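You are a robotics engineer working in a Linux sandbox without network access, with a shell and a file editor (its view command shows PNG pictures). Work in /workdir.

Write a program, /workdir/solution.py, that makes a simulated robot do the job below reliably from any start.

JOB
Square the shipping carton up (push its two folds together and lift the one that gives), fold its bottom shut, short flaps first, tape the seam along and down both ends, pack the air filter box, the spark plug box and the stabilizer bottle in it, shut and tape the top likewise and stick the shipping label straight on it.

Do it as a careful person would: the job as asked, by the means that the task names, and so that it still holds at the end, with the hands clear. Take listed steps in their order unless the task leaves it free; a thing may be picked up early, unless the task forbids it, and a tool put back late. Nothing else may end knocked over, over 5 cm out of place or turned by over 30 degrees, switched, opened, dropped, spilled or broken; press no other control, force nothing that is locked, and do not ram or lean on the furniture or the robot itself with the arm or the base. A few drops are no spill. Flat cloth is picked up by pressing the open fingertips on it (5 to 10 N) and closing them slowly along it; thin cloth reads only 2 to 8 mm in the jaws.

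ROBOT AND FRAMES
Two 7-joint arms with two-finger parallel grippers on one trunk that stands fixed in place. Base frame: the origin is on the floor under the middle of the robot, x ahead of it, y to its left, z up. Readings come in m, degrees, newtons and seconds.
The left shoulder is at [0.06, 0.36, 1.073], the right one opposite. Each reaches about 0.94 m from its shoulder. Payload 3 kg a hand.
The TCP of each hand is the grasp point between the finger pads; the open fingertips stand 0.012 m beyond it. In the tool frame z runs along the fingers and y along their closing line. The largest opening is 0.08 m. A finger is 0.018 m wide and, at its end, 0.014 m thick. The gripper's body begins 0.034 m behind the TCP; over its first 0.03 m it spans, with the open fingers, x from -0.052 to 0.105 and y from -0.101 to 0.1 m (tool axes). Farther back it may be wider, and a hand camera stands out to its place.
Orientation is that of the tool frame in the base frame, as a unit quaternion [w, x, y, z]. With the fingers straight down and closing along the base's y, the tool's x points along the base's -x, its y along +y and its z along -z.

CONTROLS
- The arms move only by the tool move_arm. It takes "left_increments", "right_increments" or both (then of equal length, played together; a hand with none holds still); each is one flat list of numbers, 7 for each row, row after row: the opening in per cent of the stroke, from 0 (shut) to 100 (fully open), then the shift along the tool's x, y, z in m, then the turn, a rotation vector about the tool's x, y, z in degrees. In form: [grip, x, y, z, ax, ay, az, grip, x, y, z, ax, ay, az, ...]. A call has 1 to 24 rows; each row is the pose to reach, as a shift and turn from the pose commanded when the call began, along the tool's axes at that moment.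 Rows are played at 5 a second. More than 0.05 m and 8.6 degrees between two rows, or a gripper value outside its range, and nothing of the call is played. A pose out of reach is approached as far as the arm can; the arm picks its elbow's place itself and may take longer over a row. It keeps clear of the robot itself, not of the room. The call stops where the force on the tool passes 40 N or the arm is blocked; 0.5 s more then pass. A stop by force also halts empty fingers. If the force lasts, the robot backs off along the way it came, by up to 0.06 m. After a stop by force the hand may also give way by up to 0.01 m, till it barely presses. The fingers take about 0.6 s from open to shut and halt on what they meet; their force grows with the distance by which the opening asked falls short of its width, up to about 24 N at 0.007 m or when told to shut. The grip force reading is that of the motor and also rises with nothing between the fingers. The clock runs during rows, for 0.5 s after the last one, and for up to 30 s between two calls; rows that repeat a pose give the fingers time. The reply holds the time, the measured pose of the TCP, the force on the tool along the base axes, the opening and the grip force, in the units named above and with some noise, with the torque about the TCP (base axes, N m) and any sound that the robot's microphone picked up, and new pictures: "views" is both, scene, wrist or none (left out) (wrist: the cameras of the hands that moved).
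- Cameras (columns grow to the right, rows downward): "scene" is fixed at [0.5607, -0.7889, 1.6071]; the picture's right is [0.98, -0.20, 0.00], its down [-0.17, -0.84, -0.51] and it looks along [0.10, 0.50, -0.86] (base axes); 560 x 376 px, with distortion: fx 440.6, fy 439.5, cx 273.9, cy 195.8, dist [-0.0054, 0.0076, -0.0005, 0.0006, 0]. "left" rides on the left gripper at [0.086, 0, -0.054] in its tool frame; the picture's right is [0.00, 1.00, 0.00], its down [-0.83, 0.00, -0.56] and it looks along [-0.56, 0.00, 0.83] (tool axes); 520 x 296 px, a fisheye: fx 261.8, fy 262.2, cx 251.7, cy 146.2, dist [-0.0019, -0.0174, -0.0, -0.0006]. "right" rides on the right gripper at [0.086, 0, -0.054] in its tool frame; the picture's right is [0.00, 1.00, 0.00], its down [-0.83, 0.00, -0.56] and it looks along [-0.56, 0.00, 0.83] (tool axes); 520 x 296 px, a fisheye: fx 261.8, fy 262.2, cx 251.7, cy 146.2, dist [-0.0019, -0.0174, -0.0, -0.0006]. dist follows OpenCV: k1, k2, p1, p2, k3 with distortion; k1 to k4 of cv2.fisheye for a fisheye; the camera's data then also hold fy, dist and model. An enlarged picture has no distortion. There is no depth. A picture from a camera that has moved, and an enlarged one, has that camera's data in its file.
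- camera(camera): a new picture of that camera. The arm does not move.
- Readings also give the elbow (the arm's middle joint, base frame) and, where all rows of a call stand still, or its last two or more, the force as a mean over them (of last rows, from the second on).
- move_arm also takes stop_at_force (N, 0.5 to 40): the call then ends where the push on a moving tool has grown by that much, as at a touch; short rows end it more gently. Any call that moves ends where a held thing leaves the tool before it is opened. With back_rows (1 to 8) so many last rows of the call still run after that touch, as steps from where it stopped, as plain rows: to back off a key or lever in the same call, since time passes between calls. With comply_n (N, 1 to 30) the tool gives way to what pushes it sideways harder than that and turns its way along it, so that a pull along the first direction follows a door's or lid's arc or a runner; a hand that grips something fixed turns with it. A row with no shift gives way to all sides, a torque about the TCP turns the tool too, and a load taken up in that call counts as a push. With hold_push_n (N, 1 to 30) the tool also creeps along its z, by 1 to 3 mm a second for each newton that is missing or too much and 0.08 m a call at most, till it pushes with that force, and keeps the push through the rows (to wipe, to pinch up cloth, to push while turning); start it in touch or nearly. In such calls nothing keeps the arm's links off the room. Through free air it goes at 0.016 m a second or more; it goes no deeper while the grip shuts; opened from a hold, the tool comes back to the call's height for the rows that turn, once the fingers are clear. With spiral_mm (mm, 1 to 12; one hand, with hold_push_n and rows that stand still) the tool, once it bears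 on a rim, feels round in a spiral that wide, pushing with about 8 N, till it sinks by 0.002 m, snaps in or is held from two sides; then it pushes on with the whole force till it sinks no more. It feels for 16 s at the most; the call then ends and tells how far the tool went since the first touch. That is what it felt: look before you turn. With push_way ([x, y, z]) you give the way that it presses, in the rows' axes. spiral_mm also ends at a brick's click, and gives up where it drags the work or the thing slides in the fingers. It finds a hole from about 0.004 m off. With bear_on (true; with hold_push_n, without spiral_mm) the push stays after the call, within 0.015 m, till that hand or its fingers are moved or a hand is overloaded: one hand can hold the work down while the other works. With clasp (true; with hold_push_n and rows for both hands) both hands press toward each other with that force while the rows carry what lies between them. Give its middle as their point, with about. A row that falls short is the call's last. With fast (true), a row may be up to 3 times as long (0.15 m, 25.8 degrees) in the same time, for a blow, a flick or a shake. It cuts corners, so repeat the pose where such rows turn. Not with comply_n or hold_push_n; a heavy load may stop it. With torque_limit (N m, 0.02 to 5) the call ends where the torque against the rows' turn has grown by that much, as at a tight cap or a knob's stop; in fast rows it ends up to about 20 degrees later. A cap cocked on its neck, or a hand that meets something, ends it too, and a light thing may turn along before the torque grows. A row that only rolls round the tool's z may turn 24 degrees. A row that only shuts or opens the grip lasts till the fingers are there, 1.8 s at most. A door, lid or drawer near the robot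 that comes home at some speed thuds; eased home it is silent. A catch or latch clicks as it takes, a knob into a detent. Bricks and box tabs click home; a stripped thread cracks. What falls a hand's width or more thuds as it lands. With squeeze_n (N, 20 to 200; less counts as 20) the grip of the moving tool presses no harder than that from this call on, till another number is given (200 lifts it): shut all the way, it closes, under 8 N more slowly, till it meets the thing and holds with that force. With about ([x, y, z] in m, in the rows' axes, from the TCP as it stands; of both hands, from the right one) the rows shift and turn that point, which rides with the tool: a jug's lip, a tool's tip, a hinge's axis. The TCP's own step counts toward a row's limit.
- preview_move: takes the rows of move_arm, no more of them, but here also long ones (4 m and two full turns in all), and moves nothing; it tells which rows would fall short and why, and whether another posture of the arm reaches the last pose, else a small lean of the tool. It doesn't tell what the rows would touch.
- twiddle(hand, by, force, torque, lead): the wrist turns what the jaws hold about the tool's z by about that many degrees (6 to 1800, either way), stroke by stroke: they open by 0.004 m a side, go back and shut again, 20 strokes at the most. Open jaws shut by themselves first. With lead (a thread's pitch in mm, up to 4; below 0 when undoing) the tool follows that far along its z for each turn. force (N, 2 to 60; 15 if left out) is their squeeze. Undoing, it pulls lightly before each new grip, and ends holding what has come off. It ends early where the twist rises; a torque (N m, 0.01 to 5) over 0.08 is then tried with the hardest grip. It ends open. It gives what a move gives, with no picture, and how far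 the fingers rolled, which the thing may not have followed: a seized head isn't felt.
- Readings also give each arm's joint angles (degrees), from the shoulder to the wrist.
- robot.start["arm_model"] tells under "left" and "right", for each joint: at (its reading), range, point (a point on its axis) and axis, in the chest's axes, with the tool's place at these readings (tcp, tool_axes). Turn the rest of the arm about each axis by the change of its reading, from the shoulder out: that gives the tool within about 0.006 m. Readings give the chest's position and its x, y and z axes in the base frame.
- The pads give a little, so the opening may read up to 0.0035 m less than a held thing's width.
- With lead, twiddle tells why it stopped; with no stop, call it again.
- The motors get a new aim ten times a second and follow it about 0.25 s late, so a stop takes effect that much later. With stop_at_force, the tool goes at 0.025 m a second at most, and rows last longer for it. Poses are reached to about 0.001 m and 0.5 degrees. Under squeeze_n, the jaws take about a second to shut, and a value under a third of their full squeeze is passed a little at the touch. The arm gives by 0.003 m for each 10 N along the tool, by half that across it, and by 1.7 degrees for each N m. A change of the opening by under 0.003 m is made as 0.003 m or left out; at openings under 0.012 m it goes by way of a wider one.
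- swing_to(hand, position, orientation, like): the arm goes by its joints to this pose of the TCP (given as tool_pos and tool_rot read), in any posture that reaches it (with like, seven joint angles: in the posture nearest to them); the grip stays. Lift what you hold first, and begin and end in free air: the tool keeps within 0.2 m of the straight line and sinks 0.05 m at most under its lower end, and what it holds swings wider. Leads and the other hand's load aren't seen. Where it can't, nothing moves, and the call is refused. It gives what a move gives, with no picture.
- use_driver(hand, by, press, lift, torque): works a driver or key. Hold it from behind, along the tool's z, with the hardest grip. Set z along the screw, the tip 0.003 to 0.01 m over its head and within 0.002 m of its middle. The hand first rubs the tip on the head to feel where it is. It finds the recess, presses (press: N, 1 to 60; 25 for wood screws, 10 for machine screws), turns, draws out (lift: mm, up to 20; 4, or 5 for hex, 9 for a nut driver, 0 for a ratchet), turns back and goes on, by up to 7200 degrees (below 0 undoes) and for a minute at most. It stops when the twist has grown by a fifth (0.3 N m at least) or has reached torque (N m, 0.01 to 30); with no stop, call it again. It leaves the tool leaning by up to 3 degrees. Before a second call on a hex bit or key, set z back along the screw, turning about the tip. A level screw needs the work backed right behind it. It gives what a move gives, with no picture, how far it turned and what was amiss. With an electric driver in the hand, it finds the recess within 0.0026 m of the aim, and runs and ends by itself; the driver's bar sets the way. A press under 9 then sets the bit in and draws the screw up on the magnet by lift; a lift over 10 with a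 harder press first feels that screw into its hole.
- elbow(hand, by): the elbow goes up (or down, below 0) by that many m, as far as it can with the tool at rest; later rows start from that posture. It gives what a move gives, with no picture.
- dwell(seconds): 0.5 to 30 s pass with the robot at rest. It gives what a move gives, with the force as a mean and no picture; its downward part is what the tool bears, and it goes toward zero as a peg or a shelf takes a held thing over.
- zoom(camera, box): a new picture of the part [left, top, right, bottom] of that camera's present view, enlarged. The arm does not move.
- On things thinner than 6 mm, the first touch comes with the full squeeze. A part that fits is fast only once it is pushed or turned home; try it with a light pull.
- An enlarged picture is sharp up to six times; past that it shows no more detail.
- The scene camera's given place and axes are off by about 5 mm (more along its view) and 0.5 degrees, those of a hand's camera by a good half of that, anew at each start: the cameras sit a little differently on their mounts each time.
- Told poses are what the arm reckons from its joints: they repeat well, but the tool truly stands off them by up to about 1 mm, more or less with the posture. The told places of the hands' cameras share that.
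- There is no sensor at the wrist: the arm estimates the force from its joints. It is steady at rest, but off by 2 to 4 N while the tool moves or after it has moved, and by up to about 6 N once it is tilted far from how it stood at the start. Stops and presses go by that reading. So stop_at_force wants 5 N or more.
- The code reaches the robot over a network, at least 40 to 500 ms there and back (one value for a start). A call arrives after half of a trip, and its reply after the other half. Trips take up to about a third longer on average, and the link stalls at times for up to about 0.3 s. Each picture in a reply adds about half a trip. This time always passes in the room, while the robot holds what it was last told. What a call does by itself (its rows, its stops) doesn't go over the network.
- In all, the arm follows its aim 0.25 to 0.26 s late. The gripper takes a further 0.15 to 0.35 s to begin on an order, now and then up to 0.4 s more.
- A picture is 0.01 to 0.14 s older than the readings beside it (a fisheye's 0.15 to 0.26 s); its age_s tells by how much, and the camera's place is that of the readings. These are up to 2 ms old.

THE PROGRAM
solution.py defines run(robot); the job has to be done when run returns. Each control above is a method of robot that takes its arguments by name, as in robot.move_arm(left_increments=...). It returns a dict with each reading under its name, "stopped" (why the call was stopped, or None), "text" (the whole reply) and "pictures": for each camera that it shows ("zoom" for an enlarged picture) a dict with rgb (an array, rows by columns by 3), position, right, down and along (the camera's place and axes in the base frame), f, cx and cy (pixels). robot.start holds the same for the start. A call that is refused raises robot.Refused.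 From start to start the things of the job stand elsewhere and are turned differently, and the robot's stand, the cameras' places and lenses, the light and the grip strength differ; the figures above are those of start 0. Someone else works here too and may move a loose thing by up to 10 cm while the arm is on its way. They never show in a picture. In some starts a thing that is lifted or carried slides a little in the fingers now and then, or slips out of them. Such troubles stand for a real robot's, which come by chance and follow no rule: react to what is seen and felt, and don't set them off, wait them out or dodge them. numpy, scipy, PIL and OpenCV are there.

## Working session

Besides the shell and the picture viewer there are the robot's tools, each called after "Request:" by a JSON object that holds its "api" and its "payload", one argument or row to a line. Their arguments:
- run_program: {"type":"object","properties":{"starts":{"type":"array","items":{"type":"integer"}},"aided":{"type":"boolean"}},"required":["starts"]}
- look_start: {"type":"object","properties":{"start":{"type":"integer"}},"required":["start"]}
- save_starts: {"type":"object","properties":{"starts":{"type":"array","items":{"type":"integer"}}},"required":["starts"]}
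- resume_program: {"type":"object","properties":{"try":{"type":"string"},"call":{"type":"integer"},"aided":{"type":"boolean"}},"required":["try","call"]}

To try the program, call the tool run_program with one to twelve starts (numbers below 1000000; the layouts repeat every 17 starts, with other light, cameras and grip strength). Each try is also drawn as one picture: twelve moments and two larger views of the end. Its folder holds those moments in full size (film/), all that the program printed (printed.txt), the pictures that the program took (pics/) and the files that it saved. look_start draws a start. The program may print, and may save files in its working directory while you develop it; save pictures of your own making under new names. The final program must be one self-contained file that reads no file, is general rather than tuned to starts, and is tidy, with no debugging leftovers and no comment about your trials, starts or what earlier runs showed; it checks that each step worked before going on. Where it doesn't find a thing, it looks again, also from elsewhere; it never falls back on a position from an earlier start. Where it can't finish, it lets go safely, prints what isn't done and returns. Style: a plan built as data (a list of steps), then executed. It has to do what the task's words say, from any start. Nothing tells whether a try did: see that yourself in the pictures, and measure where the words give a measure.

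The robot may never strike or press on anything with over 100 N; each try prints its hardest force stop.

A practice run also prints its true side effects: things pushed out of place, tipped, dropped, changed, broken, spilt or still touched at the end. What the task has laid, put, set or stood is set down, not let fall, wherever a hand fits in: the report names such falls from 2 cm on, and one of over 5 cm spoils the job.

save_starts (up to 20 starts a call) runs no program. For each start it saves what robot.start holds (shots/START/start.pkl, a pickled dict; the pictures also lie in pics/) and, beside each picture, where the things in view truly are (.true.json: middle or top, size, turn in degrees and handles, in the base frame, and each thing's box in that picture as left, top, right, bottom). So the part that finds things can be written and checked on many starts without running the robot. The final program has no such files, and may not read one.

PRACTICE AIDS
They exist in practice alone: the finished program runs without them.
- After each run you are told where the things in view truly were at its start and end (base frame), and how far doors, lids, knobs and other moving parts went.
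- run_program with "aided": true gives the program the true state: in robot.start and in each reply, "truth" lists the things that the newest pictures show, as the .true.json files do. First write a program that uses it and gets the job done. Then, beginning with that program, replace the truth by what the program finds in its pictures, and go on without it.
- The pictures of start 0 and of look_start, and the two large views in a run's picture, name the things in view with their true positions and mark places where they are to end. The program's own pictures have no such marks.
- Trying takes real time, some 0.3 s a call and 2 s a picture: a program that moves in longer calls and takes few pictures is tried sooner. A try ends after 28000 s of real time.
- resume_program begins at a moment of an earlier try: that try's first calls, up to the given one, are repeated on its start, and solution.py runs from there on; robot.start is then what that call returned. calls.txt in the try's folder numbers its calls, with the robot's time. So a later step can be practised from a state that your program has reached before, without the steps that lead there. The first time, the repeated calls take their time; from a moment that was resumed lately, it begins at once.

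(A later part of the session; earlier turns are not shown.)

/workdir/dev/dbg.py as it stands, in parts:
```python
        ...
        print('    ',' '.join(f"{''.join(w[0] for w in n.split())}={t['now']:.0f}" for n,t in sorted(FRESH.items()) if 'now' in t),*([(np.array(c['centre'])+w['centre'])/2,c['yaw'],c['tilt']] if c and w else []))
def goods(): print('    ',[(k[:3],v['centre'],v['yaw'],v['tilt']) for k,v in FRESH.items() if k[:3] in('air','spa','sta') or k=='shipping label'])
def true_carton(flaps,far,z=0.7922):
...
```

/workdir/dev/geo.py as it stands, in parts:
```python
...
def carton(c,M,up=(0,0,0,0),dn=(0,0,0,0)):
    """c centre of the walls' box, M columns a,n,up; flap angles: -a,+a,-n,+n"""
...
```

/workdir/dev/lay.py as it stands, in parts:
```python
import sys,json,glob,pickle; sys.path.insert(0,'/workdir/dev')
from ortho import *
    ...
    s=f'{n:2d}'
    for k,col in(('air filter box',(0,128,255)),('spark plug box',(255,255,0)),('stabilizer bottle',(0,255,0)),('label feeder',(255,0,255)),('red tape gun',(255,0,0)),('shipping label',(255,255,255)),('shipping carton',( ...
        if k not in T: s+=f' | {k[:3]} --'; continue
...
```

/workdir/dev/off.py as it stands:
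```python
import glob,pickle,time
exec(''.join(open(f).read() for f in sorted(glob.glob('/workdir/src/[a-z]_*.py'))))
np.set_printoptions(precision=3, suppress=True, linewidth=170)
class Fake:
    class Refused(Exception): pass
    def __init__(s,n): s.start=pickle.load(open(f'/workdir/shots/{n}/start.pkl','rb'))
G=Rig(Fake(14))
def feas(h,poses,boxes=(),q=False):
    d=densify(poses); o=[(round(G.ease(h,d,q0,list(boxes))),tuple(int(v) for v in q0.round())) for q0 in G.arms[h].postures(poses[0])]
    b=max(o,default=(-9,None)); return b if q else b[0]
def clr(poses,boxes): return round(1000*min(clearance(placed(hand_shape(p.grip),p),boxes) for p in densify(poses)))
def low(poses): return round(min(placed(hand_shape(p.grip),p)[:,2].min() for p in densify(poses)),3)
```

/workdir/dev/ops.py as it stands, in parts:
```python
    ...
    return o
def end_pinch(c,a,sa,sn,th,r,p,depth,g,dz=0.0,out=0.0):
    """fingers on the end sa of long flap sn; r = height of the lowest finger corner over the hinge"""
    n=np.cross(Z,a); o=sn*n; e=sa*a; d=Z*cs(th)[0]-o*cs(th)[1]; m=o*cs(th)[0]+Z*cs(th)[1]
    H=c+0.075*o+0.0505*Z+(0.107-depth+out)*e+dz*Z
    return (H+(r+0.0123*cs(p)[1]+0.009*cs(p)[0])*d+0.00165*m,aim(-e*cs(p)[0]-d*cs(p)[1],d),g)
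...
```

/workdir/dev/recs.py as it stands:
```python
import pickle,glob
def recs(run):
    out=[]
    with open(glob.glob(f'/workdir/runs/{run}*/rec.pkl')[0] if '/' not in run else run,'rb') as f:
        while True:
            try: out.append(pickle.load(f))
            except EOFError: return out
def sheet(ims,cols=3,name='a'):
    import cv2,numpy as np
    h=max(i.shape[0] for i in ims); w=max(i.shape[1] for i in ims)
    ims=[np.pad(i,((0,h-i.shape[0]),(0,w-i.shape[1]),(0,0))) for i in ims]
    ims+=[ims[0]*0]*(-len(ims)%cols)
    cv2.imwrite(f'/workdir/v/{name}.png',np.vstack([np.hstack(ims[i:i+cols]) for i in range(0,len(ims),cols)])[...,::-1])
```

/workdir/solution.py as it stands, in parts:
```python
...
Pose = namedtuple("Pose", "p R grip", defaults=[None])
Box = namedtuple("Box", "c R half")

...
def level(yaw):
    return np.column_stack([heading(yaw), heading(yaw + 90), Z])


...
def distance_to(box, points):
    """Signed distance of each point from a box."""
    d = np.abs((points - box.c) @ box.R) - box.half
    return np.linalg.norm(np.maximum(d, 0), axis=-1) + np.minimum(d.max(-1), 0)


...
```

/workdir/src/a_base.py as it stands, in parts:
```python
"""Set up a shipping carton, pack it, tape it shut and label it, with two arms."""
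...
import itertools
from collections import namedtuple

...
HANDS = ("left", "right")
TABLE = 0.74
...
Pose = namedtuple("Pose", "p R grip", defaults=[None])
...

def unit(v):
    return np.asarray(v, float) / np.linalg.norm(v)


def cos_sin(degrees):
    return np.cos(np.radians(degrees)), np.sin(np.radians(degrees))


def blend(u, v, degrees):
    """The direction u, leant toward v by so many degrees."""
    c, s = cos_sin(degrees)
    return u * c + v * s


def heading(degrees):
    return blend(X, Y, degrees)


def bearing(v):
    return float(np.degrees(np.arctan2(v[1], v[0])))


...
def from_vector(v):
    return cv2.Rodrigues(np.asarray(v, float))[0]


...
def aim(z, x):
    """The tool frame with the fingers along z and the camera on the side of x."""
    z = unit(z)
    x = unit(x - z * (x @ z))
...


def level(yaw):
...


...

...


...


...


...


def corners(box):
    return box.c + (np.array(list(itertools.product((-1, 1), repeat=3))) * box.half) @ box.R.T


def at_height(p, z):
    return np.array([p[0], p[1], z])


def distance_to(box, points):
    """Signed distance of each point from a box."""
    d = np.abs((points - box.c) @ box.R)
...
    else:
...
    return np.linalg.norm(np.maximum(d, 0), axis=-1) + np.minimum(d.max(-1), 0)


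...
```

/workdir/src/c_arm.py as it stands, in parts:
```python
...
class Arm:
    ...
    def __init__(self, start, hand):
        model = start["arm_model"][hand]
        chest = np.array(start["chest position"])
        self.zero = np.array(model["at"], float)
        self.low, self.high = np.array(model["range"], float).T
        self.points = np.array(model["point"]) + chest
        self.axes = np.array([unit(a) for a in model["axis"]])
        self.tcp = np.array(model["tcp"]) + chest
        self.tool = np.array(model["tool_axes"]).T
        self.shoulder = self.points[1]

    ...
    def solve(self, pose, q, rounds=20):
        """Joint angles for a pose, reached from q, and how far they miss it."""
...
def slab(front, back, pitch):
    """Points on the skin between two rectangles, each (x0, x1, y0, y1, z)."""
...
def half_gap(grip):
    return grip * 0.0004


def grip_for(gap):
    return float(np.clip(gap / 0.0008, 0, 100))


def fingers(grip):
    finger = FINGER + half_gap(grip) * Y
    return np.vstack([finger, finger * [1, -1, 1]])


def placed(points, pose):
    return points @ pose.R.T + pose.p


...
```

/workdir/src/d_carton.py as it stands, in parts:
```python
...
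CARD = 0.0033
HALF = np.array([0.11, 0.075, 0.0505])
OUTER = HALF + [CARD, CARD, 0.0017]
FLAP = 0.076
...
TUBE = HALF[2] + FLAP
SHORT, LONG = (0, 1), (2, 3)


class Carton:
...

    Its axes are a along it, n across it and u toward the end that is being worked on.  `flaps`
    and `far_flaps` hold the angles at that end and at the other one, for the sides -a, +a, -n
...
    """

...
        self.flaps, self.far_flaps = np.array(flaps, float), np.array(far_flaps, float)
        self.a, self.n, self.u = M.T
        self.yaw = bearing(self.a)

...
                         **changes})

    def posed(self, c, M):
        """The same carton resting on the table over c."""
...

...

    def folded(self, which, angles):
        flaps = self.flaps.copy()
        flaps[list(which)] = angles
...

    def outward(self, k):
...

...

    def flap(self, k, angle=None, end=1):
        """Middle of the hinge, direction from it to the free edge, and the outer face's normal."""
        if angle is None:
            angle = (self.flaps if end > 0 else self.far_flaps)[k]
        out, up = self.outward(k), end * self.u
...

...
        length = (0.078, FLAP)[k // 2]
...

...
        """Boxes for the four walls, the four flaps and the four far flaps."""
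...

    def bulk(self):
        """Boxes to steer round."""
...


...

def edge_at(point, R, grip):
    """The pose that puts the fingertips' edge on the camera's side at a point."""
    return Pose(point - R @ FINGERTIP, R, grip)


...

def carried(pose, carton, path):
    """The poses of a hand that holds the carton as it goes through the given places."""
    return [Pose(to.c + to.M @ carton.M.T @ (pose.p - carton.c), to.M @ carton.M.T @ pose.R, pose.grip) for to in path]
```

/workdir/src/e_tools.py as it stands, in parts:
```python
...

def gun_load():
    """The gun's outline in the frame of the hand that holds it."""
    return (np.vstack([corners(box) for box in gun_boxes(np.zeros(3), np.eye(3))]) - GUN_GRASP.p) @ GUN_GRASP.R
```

View /workdir/v/a.png

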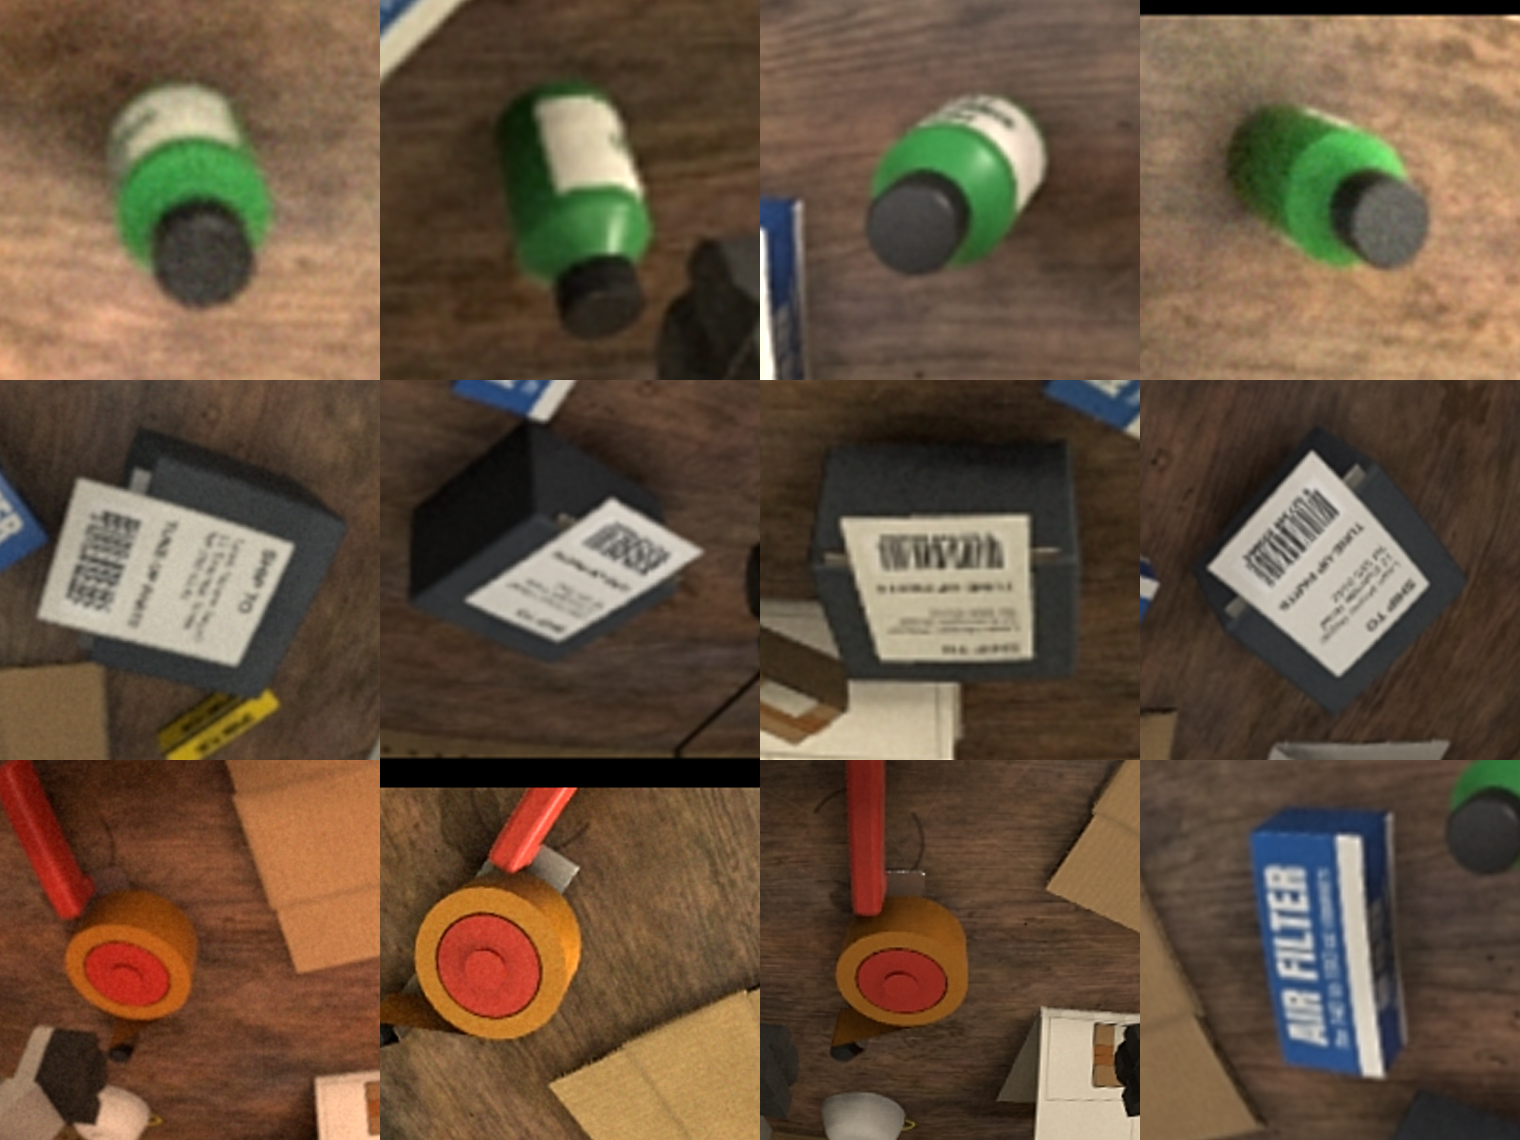

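```bash
cd /workdir
python3 - <<'E'
import re
s=open('src/a_base.py').read()
s=s.replace('Box = namedtuple("Box", "c R half")','Box = namedtuple("Box", "c R half round", defaults=[False])')
s=s.replace('import itertools\n','import functools\nimport itertools\n')
s=s.replace('''def at_height(p, z):''','''def cross(u, v):
    return np.array([u[1] * v[2] - u[2] * v[1], u[2] * v[0] - u[0] * v[2], u[0] * v[1] - u[1] * v[0]])


def frame(x, y):
    return np.array([x, y, cross(x, y)]).T


def block(c, R, *half):
    return Box(np.asarray(c, float), R, np.array(half))


def drum(c, R, radius, half_height):
    """A cylinder about the third axis of R."""
    return Box(np.asarray(c, float), R, np.array([radius, radius, half_height]), True)


def corners(box):
    return box.c + (np.array(list(itertools.product((-1, 1), repeat=3))) * box.half) @ box.R.T


def at_height(p, z):''')
s=s.replace('''    x = unit(x - z * (x @ z))
    return np.column_stack([x, np.cross(z, x), z])''','''    x = unit(x - z * (x @ z))
    return frame(x, cross(z, x))''')
s=s.replace('''    return np.column_stack([heading(yaw), heading(yaw + 90), Z])''','''    return frame(heading(yaw), heading(yaw + 90))''')
s=s.replace('''    d = np.abs((points - box.c) @ box.R) - box.half
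    return np.linalg''','''    d = np.abs((points - box.c) @ box.R)
    if box.round:
        d = np.stack([np.hypot(d[..., 0], d[..., 1]), d[..., 2]], -1) - box.half[1:]
    else:
        d = d - box.half
    return np.linalg''')
open('src/a_base.py','w').write(s)
E
cat > src/f_sight.py <<'E'


# ---------------------------------------------------------------- seeing

OPPONENTS = np.array([[1 / 3, 1 / 3, 1 / 3], [1.2, -1.2, 0], [0.5, 0.5, -1]], np.float32)
CONTRAST = 0.06
CHANCE = 0.3


def edge_filter(degrees):
    """A kernel that gives the slope across a line of this direction."""
    x, y = np.meshgrid(np.arange(-6, 7), np.arange(-6, 7))
    c, s = cos_sin(degrees)
    along, across = x * c + y * s, y * c - x * s
    kernel = across * np.exp(-(along / 2.8) ** 2 / 2 - across ** 2 / 2)
    return (kernel / (kernel * across).sum()).astype(np.float32)


def telling(slope):
    """From 0 to 1: how much of an edge a relative slope of colour is."""
    return slope ** 2 / (slope ** 2 + CONTRAST ** 2)


@functools.lru_cache(maxsize=None)
def edge_samples(half, is_round, spacing):
    """Points on a solid's edges: place, direction, the two faces' normals, and 1 on a smooth side."""
    half, rows = np.array(half), []

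    def line(middle, axis, one, other, smooth):
        count = int(2 * (half @ axis) / spacing + 0.4)
        for f in (np.arange(count) + 0.5) / max(count, 1) * 2 - 1:
            rows.append([*middle + f * half * axis, *axis, *one, *other, smooth])

    if is_round:
        for turn in range(0, 360, 10):
            line(half[0] * heading(turn), Z, heading(turn - 5), heading(turn + 5), 1)
        for turn, end in itertools.product(np.arange(0, 360, np.degrees(spacing / half[0])), (-Z, Z)):
            rows.append([*half * (heading(turn) + end), *heading(turn + 90), *heading(turn), *end, 0])
    else:
        for (axis, u, v), s, t in itertools.product(((X, Y, Z), (Y, Z, X), (Z, X, Y)), (-1, 1), (-1, 1)):
            line(half * (s * u + t * v), axis, s * u, t * v, 0)
    return np.array(rows)


def hidden(points, eye, solids):
    """Which of the points a solid hides from the eye."""
    blocked = np.zeros(len(points), bool)
    for solid in solids:
        start = (points - solid.c) @ solid.R
        way = (eye - solid.c) @ solid.R - start + 1e-9
        half = np.maximum(solid.half * ([0.7, 0.7, 1] if solid.round else 1) - 0.0005, 0)
        one, other = (-half - start) / way, (half - start) / way
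        enter, leave = np.minimum(one, other).max(1), np.maximum(one, other).min(1)
        blocked |= (enter < leave) & (leave > 0) & (enter < 1)
    return blocked


class View:
    """A picture of a hand's fisheye camera.

    `mount` holds how that camera is shifted and turned from where it is said to be, and
    `blockers` the solids that are known to stand in the picture.
    """

    def __init__(self, picture, hand_pose, mount, blockers=()):
        self.p = np.array(picture["position"])
        self.R = aim(picture["along"], np.array(picture["right"]))
        self.f = np.array([picture["f"], picture["fy"]])
        self.centre = np.array([picture["cx"], picture["cy"]])
        self.bend = [*picture["dist"][::-1], 1]
        self.mount, self.blockers = mount, list(blockers)
        rgb = np.asarray(picture["rgb"], np.float32)
        self.size = np.array(rgb.shape[1::-1])
        self.usable = self.unmasked(hand_pose)
        self.rgb = rgb / self.cast(rgb, hand_pose)
        self.colours = self.rgb @ OPPONENTS.T

    def stand(self):
        return self.p + self.R @ self.mount[:3], self.R @ from_vector(self.mount[3:])

    def project(self, points):
        p, R = self.stand()
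        x, y, z = np.moveaxis((points - p) @ R, -1, 0)
        r = np.hypot(x, y) + 1e-9
        theta = np.minimum(np.arctan2(r, z), 1.4)
        scale = theta * np.polyval(self.bend, theta ** 2) / r
        return np.stack([x * scale, y * scale], -1) * self.f + self.centre

    def on_level(self, pixels, z):
        """Where the rays of pixels meet the level z."""
        p, R = self.stand()
        xy = (pixels - self.centre) / self.f
        theta = bent = np.linalg.norm(xy, axis=-1, keepdims=True) + 1e-9
        for _ in range(6):
            theta = bent / np.polyval(self.bend, theta ** 2)
        rays = np.concatenate([xy / bent * np.sin(theta), np.cos(theta)], -1) @ R.T
        return p + rays * (z - p[2]) / np.minimum(rays[..., 2:], -0.05)

    def patch(self, points, margin=0):
        """A mask of what the hull of some points covers."""
        mask = np.zeros(self.size[::-1], np.uint8)
        hull = cv2.convexHull(np.round(self.project(points)).astype(np.int32))
        cv2.fillConvexPoly(mask, hull, 1)
        if margin:
            cv2.polylines(mask, [hull], True, int(margin > 0), 2 * abs(margin))
        return mask > 0

    def unmasked(self, hand_pose):
        """The pixels that show the room, and not the fingers or the lens's rim."""
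        x, y = np.meshgrid(*map(np.arange, self.size))
        usable = np.hypot(x - self.centre[0], y - self.centre[1]) < 1.04 * self.f[0]
        for finger in np.split(placed(fingers(hand_pose.grip), hand_pose), 2):
            usable &= ~self.patch(finger, 11)
        usable[:2] = usable[-2:] = usable[:, :2] = usable[:, -2:] = False
        return usable

    def cast(self, rgb, hand_pose):
        """The colour that grey has in this picture, as the fingers' links show it."""
        link = slab((0, .01, .014, .024, -.012), (0, .01, .014, .024, -.028), 0.01) + half_gap(hand_pose.grip) * Y
        grey = np.median(rgb[self.patch(placed(link, hand_pose)) | self.patch(placed(link * [1, -1, 1], hand_pose))], 0)
        return np.clip((grey + 3) / (grey + 3).mean(), 0.65, 1.4)

    def lookup(self, image, pixels, *layer):
        u, v = np.moveaxis(np.clip(pixels + 0.5, 0, self.size - 1).astype(int), -1, 0)
        return image[(*layer, v, u)]

    def sees(self, points, solids=()):
        return (self.lookup(self.usable, self.project(points))
                & ~hidden(points, self.stand()[0], [*solids, *self.blockers]))

    @functools.cached_property
    def edge_maps(self):
        """For eight directions, how near each pixel lies to an edge that runs that way."""
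        light = cv2.GaussianBlur(self.colours[..., 0], (0, 0), 3) + 10
        slopes = np.array([np.linalg.norm(cv2.filter2D(self.colours, -1, edge_filter(turn)), axis=-1) / light
                           for turn in np.arange(8) * 22.5])
        maps = telling(slopes) * (slopes / (slopes.max(0) + 1e-6)) ** 2
        maps = np.array([cv2.GaussianBlur(cv2.dilate(m, np.ones((3, 3))), (0, 0), 1.5) for m in maps])
        maps[:, ~self.usable] = CHANCE
        return maps

    def outline(self, solids, spacing, only=None):
        """The solids' edges in sight: each point's solid, its place in that solid, in the room, and its direction."""
        eye, parts = self.stand()[0], []
        for i in range(len(solids)) if only is None else only:
            c, R, half, is_round = solids[i]
            rows = edge_samples(tuple(half), is_round, spacing)
            toward = (eye - c) @ R - rows[:, :3]
            one, other = ((toward * rows[:, k:k + 3]).sum(1) > 0 for k in (6, 9))
            rows = rows[np.where(rows[:, 12], one != other, one | other)]
            parts.append(np.column_stack([np.full(len(rows), i), rows[:, :3], rows[:, :3] @ R.T + c, rows[:, 3:6] @ R.T]))
        rows = np.vstack(parts)
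        rows = rows[self.sees(rows[:, 4:7], solids)]
        return rows[:, 0].astype(int), rows[:, 1:4], rows[:, 4:7], rows[:, 7:]

    def support(self, points, directions):
        """How much more than chance the picture shows edges at these points."""
        pixels = self.project(points)
        step = self.project(points + 0.002 * directions) - pixels
        layer = np.round(np.arctan2(step[..., 1], step[..., 0]) * 8 / np.pi).astype(int) % 8
        return self.lookup(self.edge_maps, pixels, layer) - CHANCE

    def nearest_edges(self, points, directions, reach):
        """The picture's edges within `reach` pixels: normals, distances along them from the origin, and weights."""
        pixels = self.project(points)
        along = self.project(points + 0.002 * directions) - pixels
        along /= np.linalg.norm(along, axis=1, keepdims=True) + 1e-9
        normals = along[:, ::-1] * [-1, 1]
        offsets = np.arange(-reach - 1.5, reach + 1.6, 0.5)
        grid = pixels[:, None] + offsets[:, None] * normals[:, None]
        profile = np.mean([cv2.remap(self.colours, np.float32(grid + k * along[:, None]), None, cv2.INTER_LINEAR,
                                     borderMode=cv2.BORDER_REPLICATE) for k in (-2.4, -1.2, 0, 1.2, 2.4)], 0)
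        slope = np.linalg.norm(profile[:, 4:] - profile[:, :-4], axis=-1) / 2 / (profile[..., :1].mean(1) + 10)
        before, peak, after, offsets = slope[:, :-2], slope[:, 1:-1], slope[:, 2:], offsets[3:-3]
        merit = np.where((peak >= before) & (peak > after), telling(peak), 0)
        best = np.arange(len(points)), (merit * np.exp(-(offsets / reach) ** 2)).argmax(1)
        shift = offsets[best[1]] + 0.25 * (after - before)[best] / np.maximum((2 * peak - before - after)[best], 1e-6)
        return normals, (normals * pixels).sum(1) + np.clip(shift, -reach, reach), merit[best]


def agreement(views, solids, spacing=0.006):
    """Which share of the solids' outline the pictures show, and on how many points that rests."""
    shown = [np.zeros(0)]
    for view in views:
        _, _, points, directions = view.outline(solids, spacing)
        if len(points):
            shown.append(view.nearest_edges(points, directions, 1.5)[2])
    shown = np.concatenate(shown)
    return shown.sum() / max(len(shown), 1), len(shown)


def fit(views, model, guess, spread, spacing=0.006, reaches=(7, 5, 3, 2, 2), noise=2.0):
    """The parameters, within about `spread` of a guess, that lay the model's solids on the pictures' edges."""
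    guess, spread = np.array(guess, float), np.array(spread, float)
    values = guess.copy()
    for reach in reaches:
        solids, marks = model(values), []
        for view in views:
            index, local, points, directions = view.outline(solids, spacing)
            if len(points):
                marks.append((view, index, local, *view.nearest_edges(points, directions, reach)))
        if not marks:
            break

        def misses(values):
            c, R = (np.array(part) for part in list(zip(*model(values)))[:2])
            return np.concatenate([(view.project(c[i] + np.einsum("nij,nj->ni", R[i], local)) * normals).sum(1) - wanted
                                   for view, i, local, normals, wanted, _ in marks])

        miss, merit = misses(values), np.concatenate([mark[-1] for mark in marks])
        J = np.array([(misses(values + 0.002 * nudge) - miss) / 0.002 for nudge in np.diag(spread)]).T
        step = np.zeros(len(values))
        for _ in range(4):
            weights = merit / (1 + ((miss + J @ step) / (0.35 * reach)) ** 2) / noise ** 2
            step = -np.linalg.solve(J.T * weights @ J + np.eye(len(values)), J.T * weights @ miss + (values - guess) / spread)
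        values = values + step * spread
    return values


def scan(views, solids, pivot, span, turns, count=4, pitch=0.007, spacing=0.012):
    """The likeliest shifts (within ±span) and turns about a pivot of solids that stand on the table."""
    steps = [np.arange(-(s // pitch), s // pitch + 1) * pitch for s in np.broadcast_to(span, 2)]
    places = np.array(list(itertools.product(*steps, turns)), np.float32)
    outlines = [(view, *view.outline(solids, spacing)[2:]) for view in views]
    total = sum(len(points) for _, points, _ in outlines)
    for wanted, keep in ((40, 0.04), (300, 1)):
        c, s = cos_sin(places[:, 2:])
        score = np.zeros(len(places))
        for view, points, directions in outlines:
            pick = np.random.default_rng(0).permutation(len(points))[:len(points) * wanted // max(total, 1) + 1]
            for rows in np.array_split(np.arange(len(places)), len(places) // 3000 + 1):
                turned = [np.stack(np.broadcast_arrays(c[rows] * x - s[rows] * y, s[rows] * x + c[rows] * y, z), -1)
                          for x, y, z in ((points[pick] - pivot).T, directions[pick].T)]
                score[rows] += view.support(turned[0] + pivot + places[rows, None] * [1, 1, 0], turned[1]).sum(1)
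        places = places[np.argsort(-score)[:max(200, int(keep * len(places)))]]
    radius = np.sqrt(np.mean([np.sum((corners(solid) - pivot)[:, :2] ** 2, 1) for solid in solids]))
    best = []
    while len(places) and len(best) < count:
        best.append(places[0].astype(float))
        places = places[np.linalg.norm((places - places[0]) * [1, 1, np.radians(radius)], axis=1) > 0.018]
    return best
E
python3 - <<'E'
s=open('/workdir/src/d_carton.py').read()
a=s.index('class Carton:'); b=s.index('def edge_at')
s=s[:a]+'''class Carton:
    """The carton.

    Its axes are a along it, n across it and u toward the end that is being worked on.  `flaps`
    and `far_flaps` hold the angles at that end and at the other one, for the sides -a, +a, -n
    and +n: 0 in line with the wall, 90 shut, below 0 bent outward.  `skew` is the angle between
    its walls: about 0 folded flat, 90 square.
    """

    def __init__(self, c, M, flaps=(0, 0, 0, 0), far_flaps=(0, 0, 0, 0), skew=90):
        self.c, self.M, self.skew = np.array(c, float), M, skew
        self.flaps, self.far_flaps = np.array(flaps, float), np.array(far_flaps, float)
        self.a, self.n, self.u = M.T
        self.yaw = bearing(self.a)

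    def changed(self, **changes):
        return Carton(**{**dict(c=self.c, M=self.M, flaps=self.flaps, far_flaps=self.far_flaps, skew=self.skew),
                         **changes})

    def posed(self, c, M):
        """The same carton resting on the table over c."""
        below = OUTER[2] if (self.far_flaps if M[2, 2] > 0 else self.flaps).min() > 80 else TUBE
        height = np.abs(M[2]) @ [OUTER[0], HALF[1] * cos_sin(self.skew)[1] + CARD, below]
        return self.changed(c=at_height(c, TABLE + height), M=M)

    def moved(self, dx, dy, turn):
        return self.changed(c=self.c + [dx, dy, 0], M=level(turn) @ self.M)

    def folded(self, which, angles):
        flaps = self.flaps.copy()
        flaps[list(which)] = angles
        return self.changed(flaps=flaps)

    def outward(self, k):
        return (blend(self.a, self.n, self.skew - 90), self.n)[k // 2] * (-1, 1)[k % 2]

    def wall(self, k):
        """The middle of a wall's inner face."""
        return self.c + HALF[k // 2] * (self.a, blend(self.a, self.n, self.skew))[k // 2] * (-1, 1)[k % 2]

    def flap(self, k, angle=None, end=1):
        """Middle of the hinge, direction from it to the free edge, and the outer face's normal."""
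        if angle is None:
            angle = (self.flaps if end > 0 else self.far_flaps)[k]
        out, up = self.outward(k), end * self.u
        return self.wall(k) + HINGE[k // 2] * up, blend(up, -out, angle), blend(out, up, angle)

    def flap_panel(self, k, angle=None, end=1):
        hinge, along, normal = self.flap(k, angle, end)
        length = (0.078, FLAP)[k // 2]
        return block(hinge + along * length / 2 + normal * CARD / 2, frame(along, normal),
                     length / 2, CARD / 2, HALF[1 - k // 2] - 0.003)

    def solids(self):
        """Boxes for the four walls, the four flaps and the four far flaps."""
        walls = [block(self.wall(k) + CARD / 2 * self.outward(k), frame(self.u, self.outward(k)),
                       HINGE[k // 2], CARD / 2, HALF[1 - k // 2]) for k in range(4)]
        return walls + [self.flap_panel(k, end=end) for end in (1, -1) for k in range(4)]

    def bulk(self):
        """Boxes to steer round."""
        return self.solids() + [Box(self.c, self.M, HALF)] * (self.skew > 80)


def lying(c, yaw, skew):
    """The carton on its -n wall, its bottom flaps toward the robot at a yaw of -90."""
    return Carton(c, frame(heading(yaw), Z), skew=skew).posed(c, frame(heading(yaw), Z))


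'''+s[b:]
s=s.replace("TUBE = HALF[2] + FLAP\n","HINGE = (0.0445, HALF[2])\nTUBE = HALF[2] + FLAP\n")
a=s.index('def end_pinch'); b=s.index('def carried'); s=s[:a]+s[b:]
open('/workdir/src/d_carton.py','w').write(s)
s=open('/workdir/src/e_tools.py').read()
a=s.index('def corners'); b=s.index('def gun_load'); s=s[:a]+s[b:]
open('/workdir/src/e_tools.py','w').write(s)
E
cat > dev/per.py <<'E'
import sys; sys.path.insert(0,'/workdir/dev')
exec(open('/workdir/dev/off.py').read())
from recs import recs,sheet
def tr(t):
    if not t: return {}
    return {x['name'].replace('shipping carton ',''):x for x in (t['things'] if isinstance(t,dict) else t)}
def survey_views(run):
    M={h:np.zeros(6) for h in HANDS}; V=[]; T={}
    for r in recs(run):
        if r['tag']=='pic':
            p,R,g=r['told'][r['hand']]; v=View(r['pic'],Pose(p,R,grip_for(r['gap'])),M[r['hand']]); v.hand=r['hand']; V.append(v); T.update(tr(r['truth']))
    return V,M,T
def draw(v,solids,k=1,mask=False,spacing=0.004):
    im=np.clip(v.rgb*(210/np.percentile(v.rgb,97)),0,255).astype(np.uint8)
    if mask: im[~v.usable]//=2
    if k!=1: im=cv2.resize(im,None,fx=k,fy=k,interpolation=cv2.INTER_CUBIC)
    if solids:
        P=v.outline(solids,spacing)[2]
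        for u,w in (v.project(P)+.5)*k-.5: cv2.circle(im,(int(round(u)),int(round(w))),0 if k<2 else 1,(0,255,255),-1)
    return im
E
cat > /tmp/t.py <<'E'
exec(open('/workdir/dev/per.py').read())
ims=[]
for run in ('069_start0','069_start4','069_start8','069_start13'):
    V,M,T=survey_views(run); t=time.time()
    K=lying([0.72,-0.33,0],-90,2)
    c=scan(V[:1],K.solids(),K.c,(0.15,0.22),np.arange(-50,51,2.5),count=3); t1=time.time()-t
    out=[]
    for g in c:
        p=fit(V[:1],lambda p:K.moved(*p).solids(),g,[.02,.02,5]); out.append((agreement(V[:1],K.moved(*p).solids()),p))
    print(run,round(t1,1),round(time.time()-t,1),[(np.round(a,2),p.round(3)) for a,p in out])
    p=max(out,key=lambda o:o[0][0])[1]
    def model(q):
        M['left'][:]=q[3:9]; M['right'][:]=q[9:]; return K.moved(*q[:3]).solids()
    t=time.time(); q=fit(V,model,[*p]+[0]*12,[.02,.02,5]+([.003]*3+[.0055]*3)*2,reaches=(9,7,5,3,2,2),noise=4); K1=K.moved(*q[:3]); model(q)
    w=K1.wall(2); print('  ',round(time.time()-t,1),(w-T['shipping carton']['centre'])[:2]*1000,round(K1.yaw-T['shipping carton']['yaw'],1),{h:np.r_[M[h][:3]*1000,np.degrees(M[h][3:])].round(2) for h in HANDS},[round(agreement([v],K1.solids())[0],2) for v in V])
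    if run[-1] in '08': ims+=[draw(v,K1.solids(),mask=True) for v in V[:6]]
sheet(ims)
E
python3 /tmp/t.py
```

```text
069_start0 1.2 1.3 [(array([  0.57, 732.  ]), array([-0.071, -0.058, 16.163])), (array([  0.48, 639.  ]), array([ 0.121,  0.168, 19.184])), (array([  0.37, 704.  ]), array([ 0.105,  0.189, -5.869]))]
   0.3 [-0.073  1.007] 0.2 {'left': array([ 0.43, -1.39, -3.44, -0.08,  0.03, -0.24]), 'right': array([-0.07, -0.74,  4.79, -0.17, -0.28, -0.14])} [np.float64(0.57), np.float64(0.55), np.float64(0.54), np.float64(0.55), np.float64(0.59), np.float64(0.56), np.float64(0.57)]
069_start4 1.1 1.2 [(array([  0.67, 739.  ]), array([ 0.009, -0.098, 12.905])), (array([  0.44, 829.  ]), array([-0.069,  0.193, -0.257])), (array([  0.45, 749.  ]), array([-0.069,  0.133, -0.203]))]
   0.3 [-0.331 -0.446] -0.1 {'left': array([-1.1 ,  0.43,  0.83, -0.12,  0.09, -0.28]), 'right': array([-1.73,  0.7 , -0.5 , -0.04, -0.04, -0.01])} [np.float64(0.66), np.float64(0.6), np.float64(0.58), np.float64(0.67), np.float64(0.68), np.float64(0.59), np.float64(0.62)]
069_start8 1.1 1.2 [(array([  0.69, 709.  ]), array([-0.029,  0.078,  7.03 ])), (array([  0.48, 754.  ]), array([-0.021, -0.144, -0.098])), (array([  0.43, 828.  ]), array([-0.05 ,  0.222,  7.199]))]
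   0.3 [-0.025 -0.7  ] -0.1 {'left': array([-1.13, -2.02,  7.65,  0.49,  0.11, -0.18]), 'right': array([-0.29,  0.44, -1.43, -0.04,  0.12,  0.17])} [np.float64(0.69), np.float64(0.6), np.float64(0.66), np.float64(0.71), np.float64(0.67), np.float64(0.62), np.float64(0.6)]
069_start13 1.0 1.1 [(array([  0.68, 749.  ]), array([ -0.024,   0.065, -25.853])), (array([  0.47, 740.  ]), array([  0.135,  -0.009, -24.201])), (array([  0.39, 669.  ]), array([  0.151,  -0.164, -24.42 ]))]
   0.3 [ 0.153 -0.122] 0.2 {'left': array([-0.01, -0.49,  0.22, -0.02, -0.  ,  0.15]), 'right': array([-1.11, -0.67,  2.23, -0.03, -0.07, -0.03])} [np.float64(0.67), np.float64(0.65), np.float64(0.64), np.float64(0.66), np.float64(0.59), np.float64(0.64), np.float64(0.65)]
```

View /workdir/v/a.png

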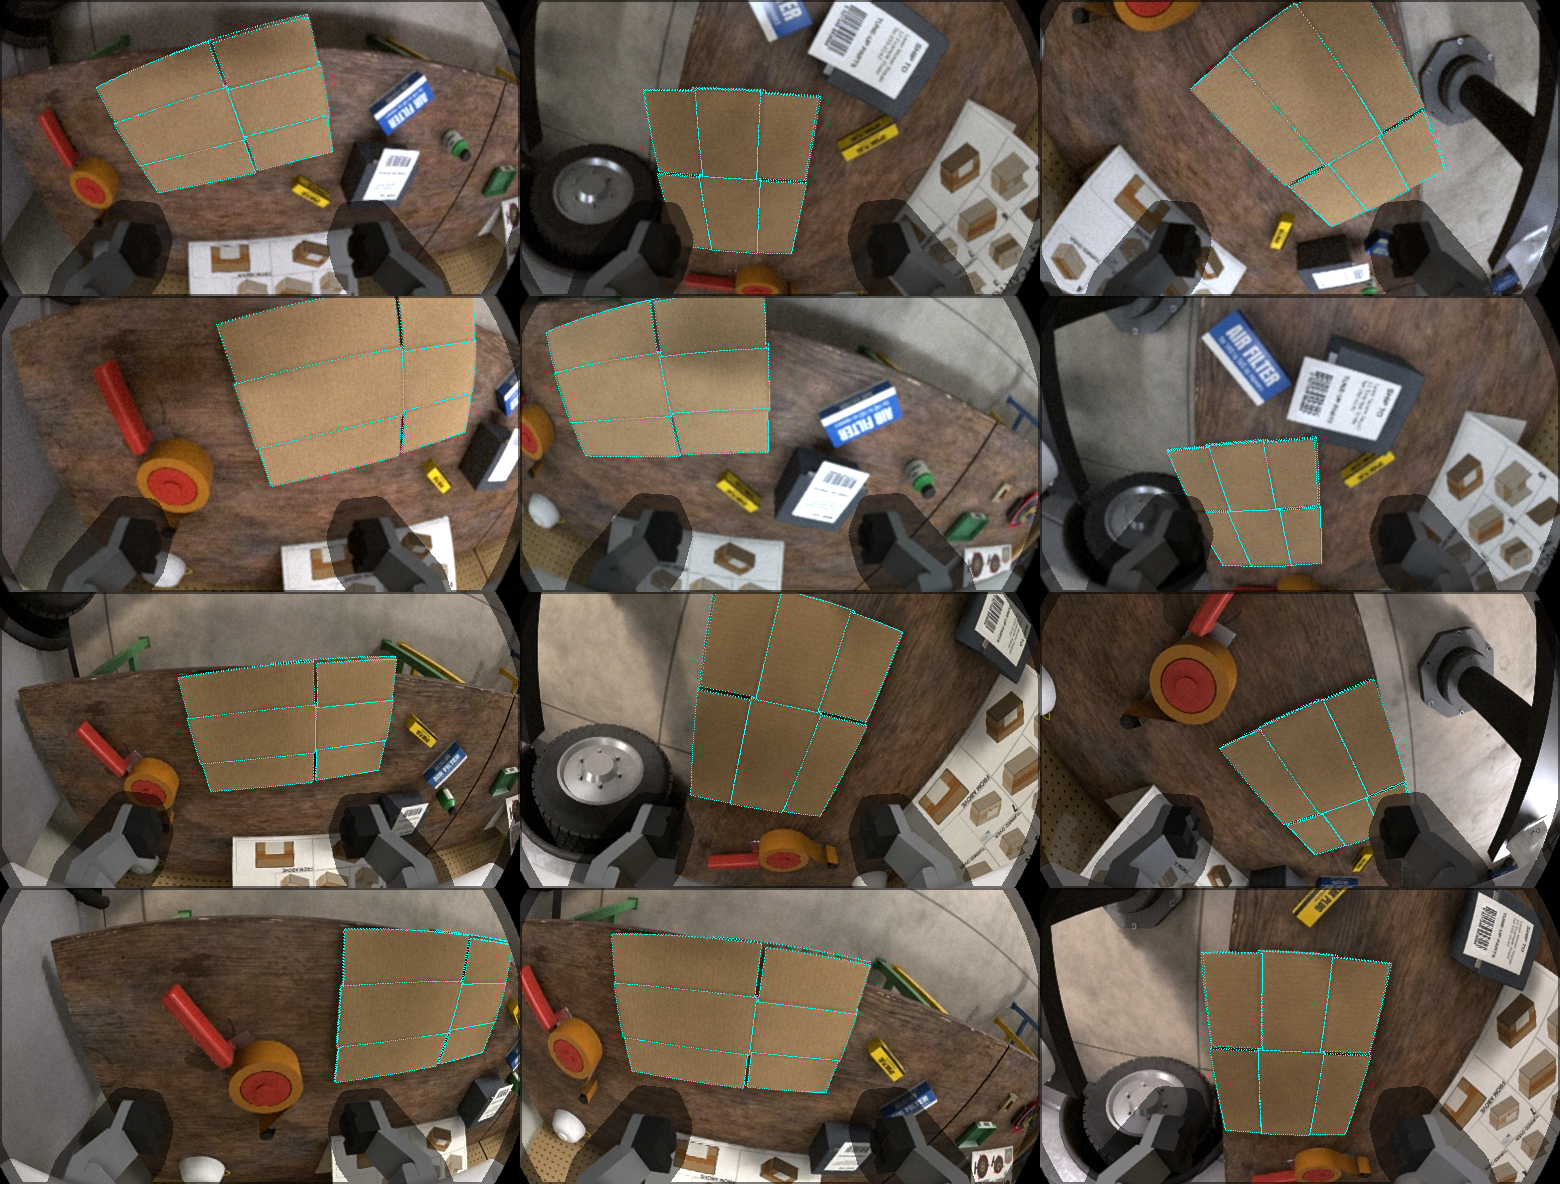

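```bash
cd /workdir
cat >> dev/per.py <<'E'
def calibrated(run):
    V,M,T=survey_views(run); t=T['shipping carton']; K=lying(np.array(t['centre'])+0.075*heading(t['yaw']),t['yaw'],2)
    def model(q):
        M['left'][:]=q[3:9]; M['right'][:]=q[9:]; return K.moved(*q[:3]).solids()
    q=fit(V,model,[0]*15,[.02,.02,5]+([.003]*3+[.0055]*3)*2,reaches=(9,7,5,3,2,2),noise=4); model(q)
    return V,T,K.moved(*q[:3])
E
cat > /tmp/t.py <<'E'
exec(open('/workdir/dev/per.py').read())
ims=[]
def crop(v,S,P,r=60,k=3):
    im=draw(v,S,k); u,w=(v.project(np.array(P))*k).astype(int); im=np.pad(im,((200,200),(200,200),(0,0))); u,w=np.clip([u,w],0,np.array([520,296])*k); return im[w+10:w+390,u+10:u+390]
for run in ('069_start0','069_start4','069_start8','069_start13'):
    V,T,K=calibrated(run); print(run)
    c=np.array(T['stabilizer bottle']['centre'])
    def bottle(p): 
        o=at_height(c,TABLE)+[p[0],p[1],0]; return [drum(o+p[2]/2*Z,np.eye(3),.021,p[2]/2),drum(o+(0.079-p[3]/2)*Z,np.eye(3),.0125,p[3]/2)]
    best=max(((agreement(V,bottle([0,0,h,hc]),.003)[0],h,hc) for h in np.arange(.04,.066,.002) for hc in np.arange(.008,.02,.002))); print(' bottle',np.round(best,3))
    ims.append(crop(V[6],bottle([0,0,*best[1:]]),c))
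    t=T['red tape gun']; o=np.array(t['centre']); Gm=level(t['yaw'])
    def gun(p,r=.054,rh=.033):
        G2=level(p[2])@Gm; q=o+Gm@[p[0],p[1],0]
        return [block(q+G2@[-.09,-.0155,0],G2,.063,.011,.017),drum(q+G2@[.0356+p[3],.012+p[4],p[5]],G2,r,.025),drum(q+G2@[.0356+p[3],.012+p[4],p[5]+.025],G2,rh,.001),drum(q+G2@[.143,-.053,0],G2,.0123,.026)]
    p=fit(V[:4],gun,[0]*6,[.005,.005,2,.005,.005,.003],spacing=.004)
    best=max((agreement(V[:4],gun(p,r,rh),.004)[0],r,rh) for r in np.arange(.048,.058,.001) for rh in np.arange(.03,.04,.001)); p=fit(V[:4],lambda p:gun(p,*best[1:]),p,[.005,.005,2,.005,.005,.003],spacing=.004); print(' gun',np.round(best,3),(p*[1000,1000,1,1000,1000,1000]).round(1))
    ims.append(crop(V[3],gun(p,*best[1:]),o,k=2))
    t=T['shipping label']; o=np.array(t['centre']); Lm=level(t['yaw']+90)
    def label(p): return [block(o+Lm@[p[0],p[1],p[3]],level(p[2])@Lm,.057,.038,.0002),block(at_height(o,0.777)+Lm@[p[0]+.026,p[1],0],level(p[2])@Lm,.059,.06,.037)]
    p=fit(V,lambda p:label(p)[:1],[0]*4,[.005,.005,2,.005],spacing=.004); print(' label',(p*[1000,1000,1,1000]).round(1),np.round(agreement(V,label(p)[:1]),2),np.round(agreement(V,label(p)),2))
    ims.append(crop(V[4],label(p),o))
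    def leaf(p,w=.16,L=.33):
        d=blend(heading(p[2]),Z,p[3]); return [block(np.array([p[0],p[1],TABLE])+L/2*d,frame(d,heading(p[2]+90)),L/2,w,.0005)]
    best=None
    for w in(.13,.145,.16,.175):
      for lean in(50,60):
        for g in scan(V[:1]+V[4:5],leaf([1.0,-.3,0,lean],w),np.array([1.0,-.3,0]),(.15,.25),np.arange(-30,31,3),count=1):
            p=fit(V,lambda p:leaf(p,w),[1+g[0],-.3+g[1],g[2],lean],[.02,.02,5,10]); a=agreement(V,leaf(p,w))[0]
            if best is None or a>best[0]: best=(a,w,p)
    p=best[2]; b2=max((agreement(V,leaf(fit(V,lambda p:leaf(p,w),p,[.02,.02,5,10]),w))[0],w) for w in best[1]+np.arange(-.012,.013,.003)); p=fit(V,lambda p:leaf(p,b2[1]),p,[.02,.02,5,10]); print(' leaf',np.round(b2,3),p)
    ims.append(cv2.resize(draw(V[1],leaf(p,b2[1]))[:,224:],(380,380)))
    for n,S in(('card',K.solids()),('wood',[block([.62,.0,TABLE] if run[-1] in '83' else [.9,-.5,TABLE],np.eye(3),.03,.04,0)]),('label',label([0]*4)[:1])):
        o=[]
        for v in (V[0],V[4]):
            m=np.any([v.patch(corners(s)) for s in S],0)&v.usable; x=v.rgb[m]+1
            if len(x): o+=[np.percentile(x[:,1]/x[:,0],[10,90]).round(2),np.percentile(x[:,2]/x[:,0],[10,90]).round(2),round(np.median(x.mean(1))/np.median(v.colours[...,0]),2)]
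        print('  ',n,*o)
sheet(ims,4)
E
python3 /tmp/t.py
```

```text
069_start0
 bottle [0.793 0.048 0.014]
 gun [0.819 0.053 0.037] [ 1.3  4.6  0.5  0.8 -4.4 -1.1]
 label [-0.3  0.8 -0.2 -0.2] [  0.97 598.  ] [   0.74 1568.  ]
 leaf [0.889 0.13 ] [ 0.98  -0.209  7.43  62.44 ]
   card [0.78 0.83] [0.57 0.65] 1.44 [0.84 0.87] [0.62 0.68] 1.29
   wood [0.7  0.78] [0.54 0.65] 0.91 [0.77 0.83] [0.62 0.71] 0.81
   label [1.   1.04] [1.08 1.18] 3.1 [1.05 1.08] [1.11 1.17] 2.76
069_start4
 bottle [0.884 0.048 0.016]
 gun [0.804 0.053 0.039] [ 0.4 -4.3  0.1 -1.2  1.4  0.7]
 label [-0.  -0.4 -0.2 -0.9] [  0.98 532.  ] [   0.76 1416.  ]
 leaf [0.798 0.13 ] [ 0.922 -0.374  7.352 60.435]
   card [0.77 0.81] [0.55 0.6 ] 1.4 [0.79 0.82] [0.59 0.62] 1.29
   wood [0.7 0.8] [0.5  0.61] 0.94 [0.72 0.82] [0.54 0.63] 0.81
   label [0.95 0.99] [0.95 1.02] 2.78 [0.99 1.  ] [1.02 1.06] 2.63
069_start8
 bottle [0.917 0.05  0.014]
 gun [0.813 0.054 0.038] [ 0.2 -0.9  0.6  0.7 -2.3 -0.9]
 label [-1.5 -1.   0.5 -0. ] [  0.98 437.  ] [   0.8 1143. ]
 leaf [0.826 0.178] [ 1.025 -0.202  0.053 60.778]
   card [0.78 0.82] [0.52 0.57] 1.11 [0.79 0.82] [0.53 0.58] 1.1
   wood [0.78 0.84] [0.59 0.7 ] 0.85 [0.79 0.85] [0.6  0.71] 0.82
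   label [0.97 1.  ] [0.91 0.99] 2.27 [0.98 1.01] [0.93 1.  ] 2.28
069_start13
 bottle [0.92  0.05  0.018]
 gun [0.807 0.054 0.038] [-0.4  2.7  0.2  0.5 -4.6 -0.9]
 label [-0.7 -1.2  0.3  0.7] [  0.98 363.  ] [   0.8 1055. ]
 leaf [0.896 0.13 ] [  0.936  -0.182 -10.215  62.239]
   card [0.79 0.82] [0.56 0.6 ] 1.45 [0.8  0.83] [0.56 0.61] 1.34
   wood [0.79 0.84] [0.64 0.71] 1.25 [0.8  0.85] [0.66 0.73] 1.11
   label [0.98 1.01] [0.95 1.04] 2.89 [1.   1.02] [1.   1.04] 2.64
```

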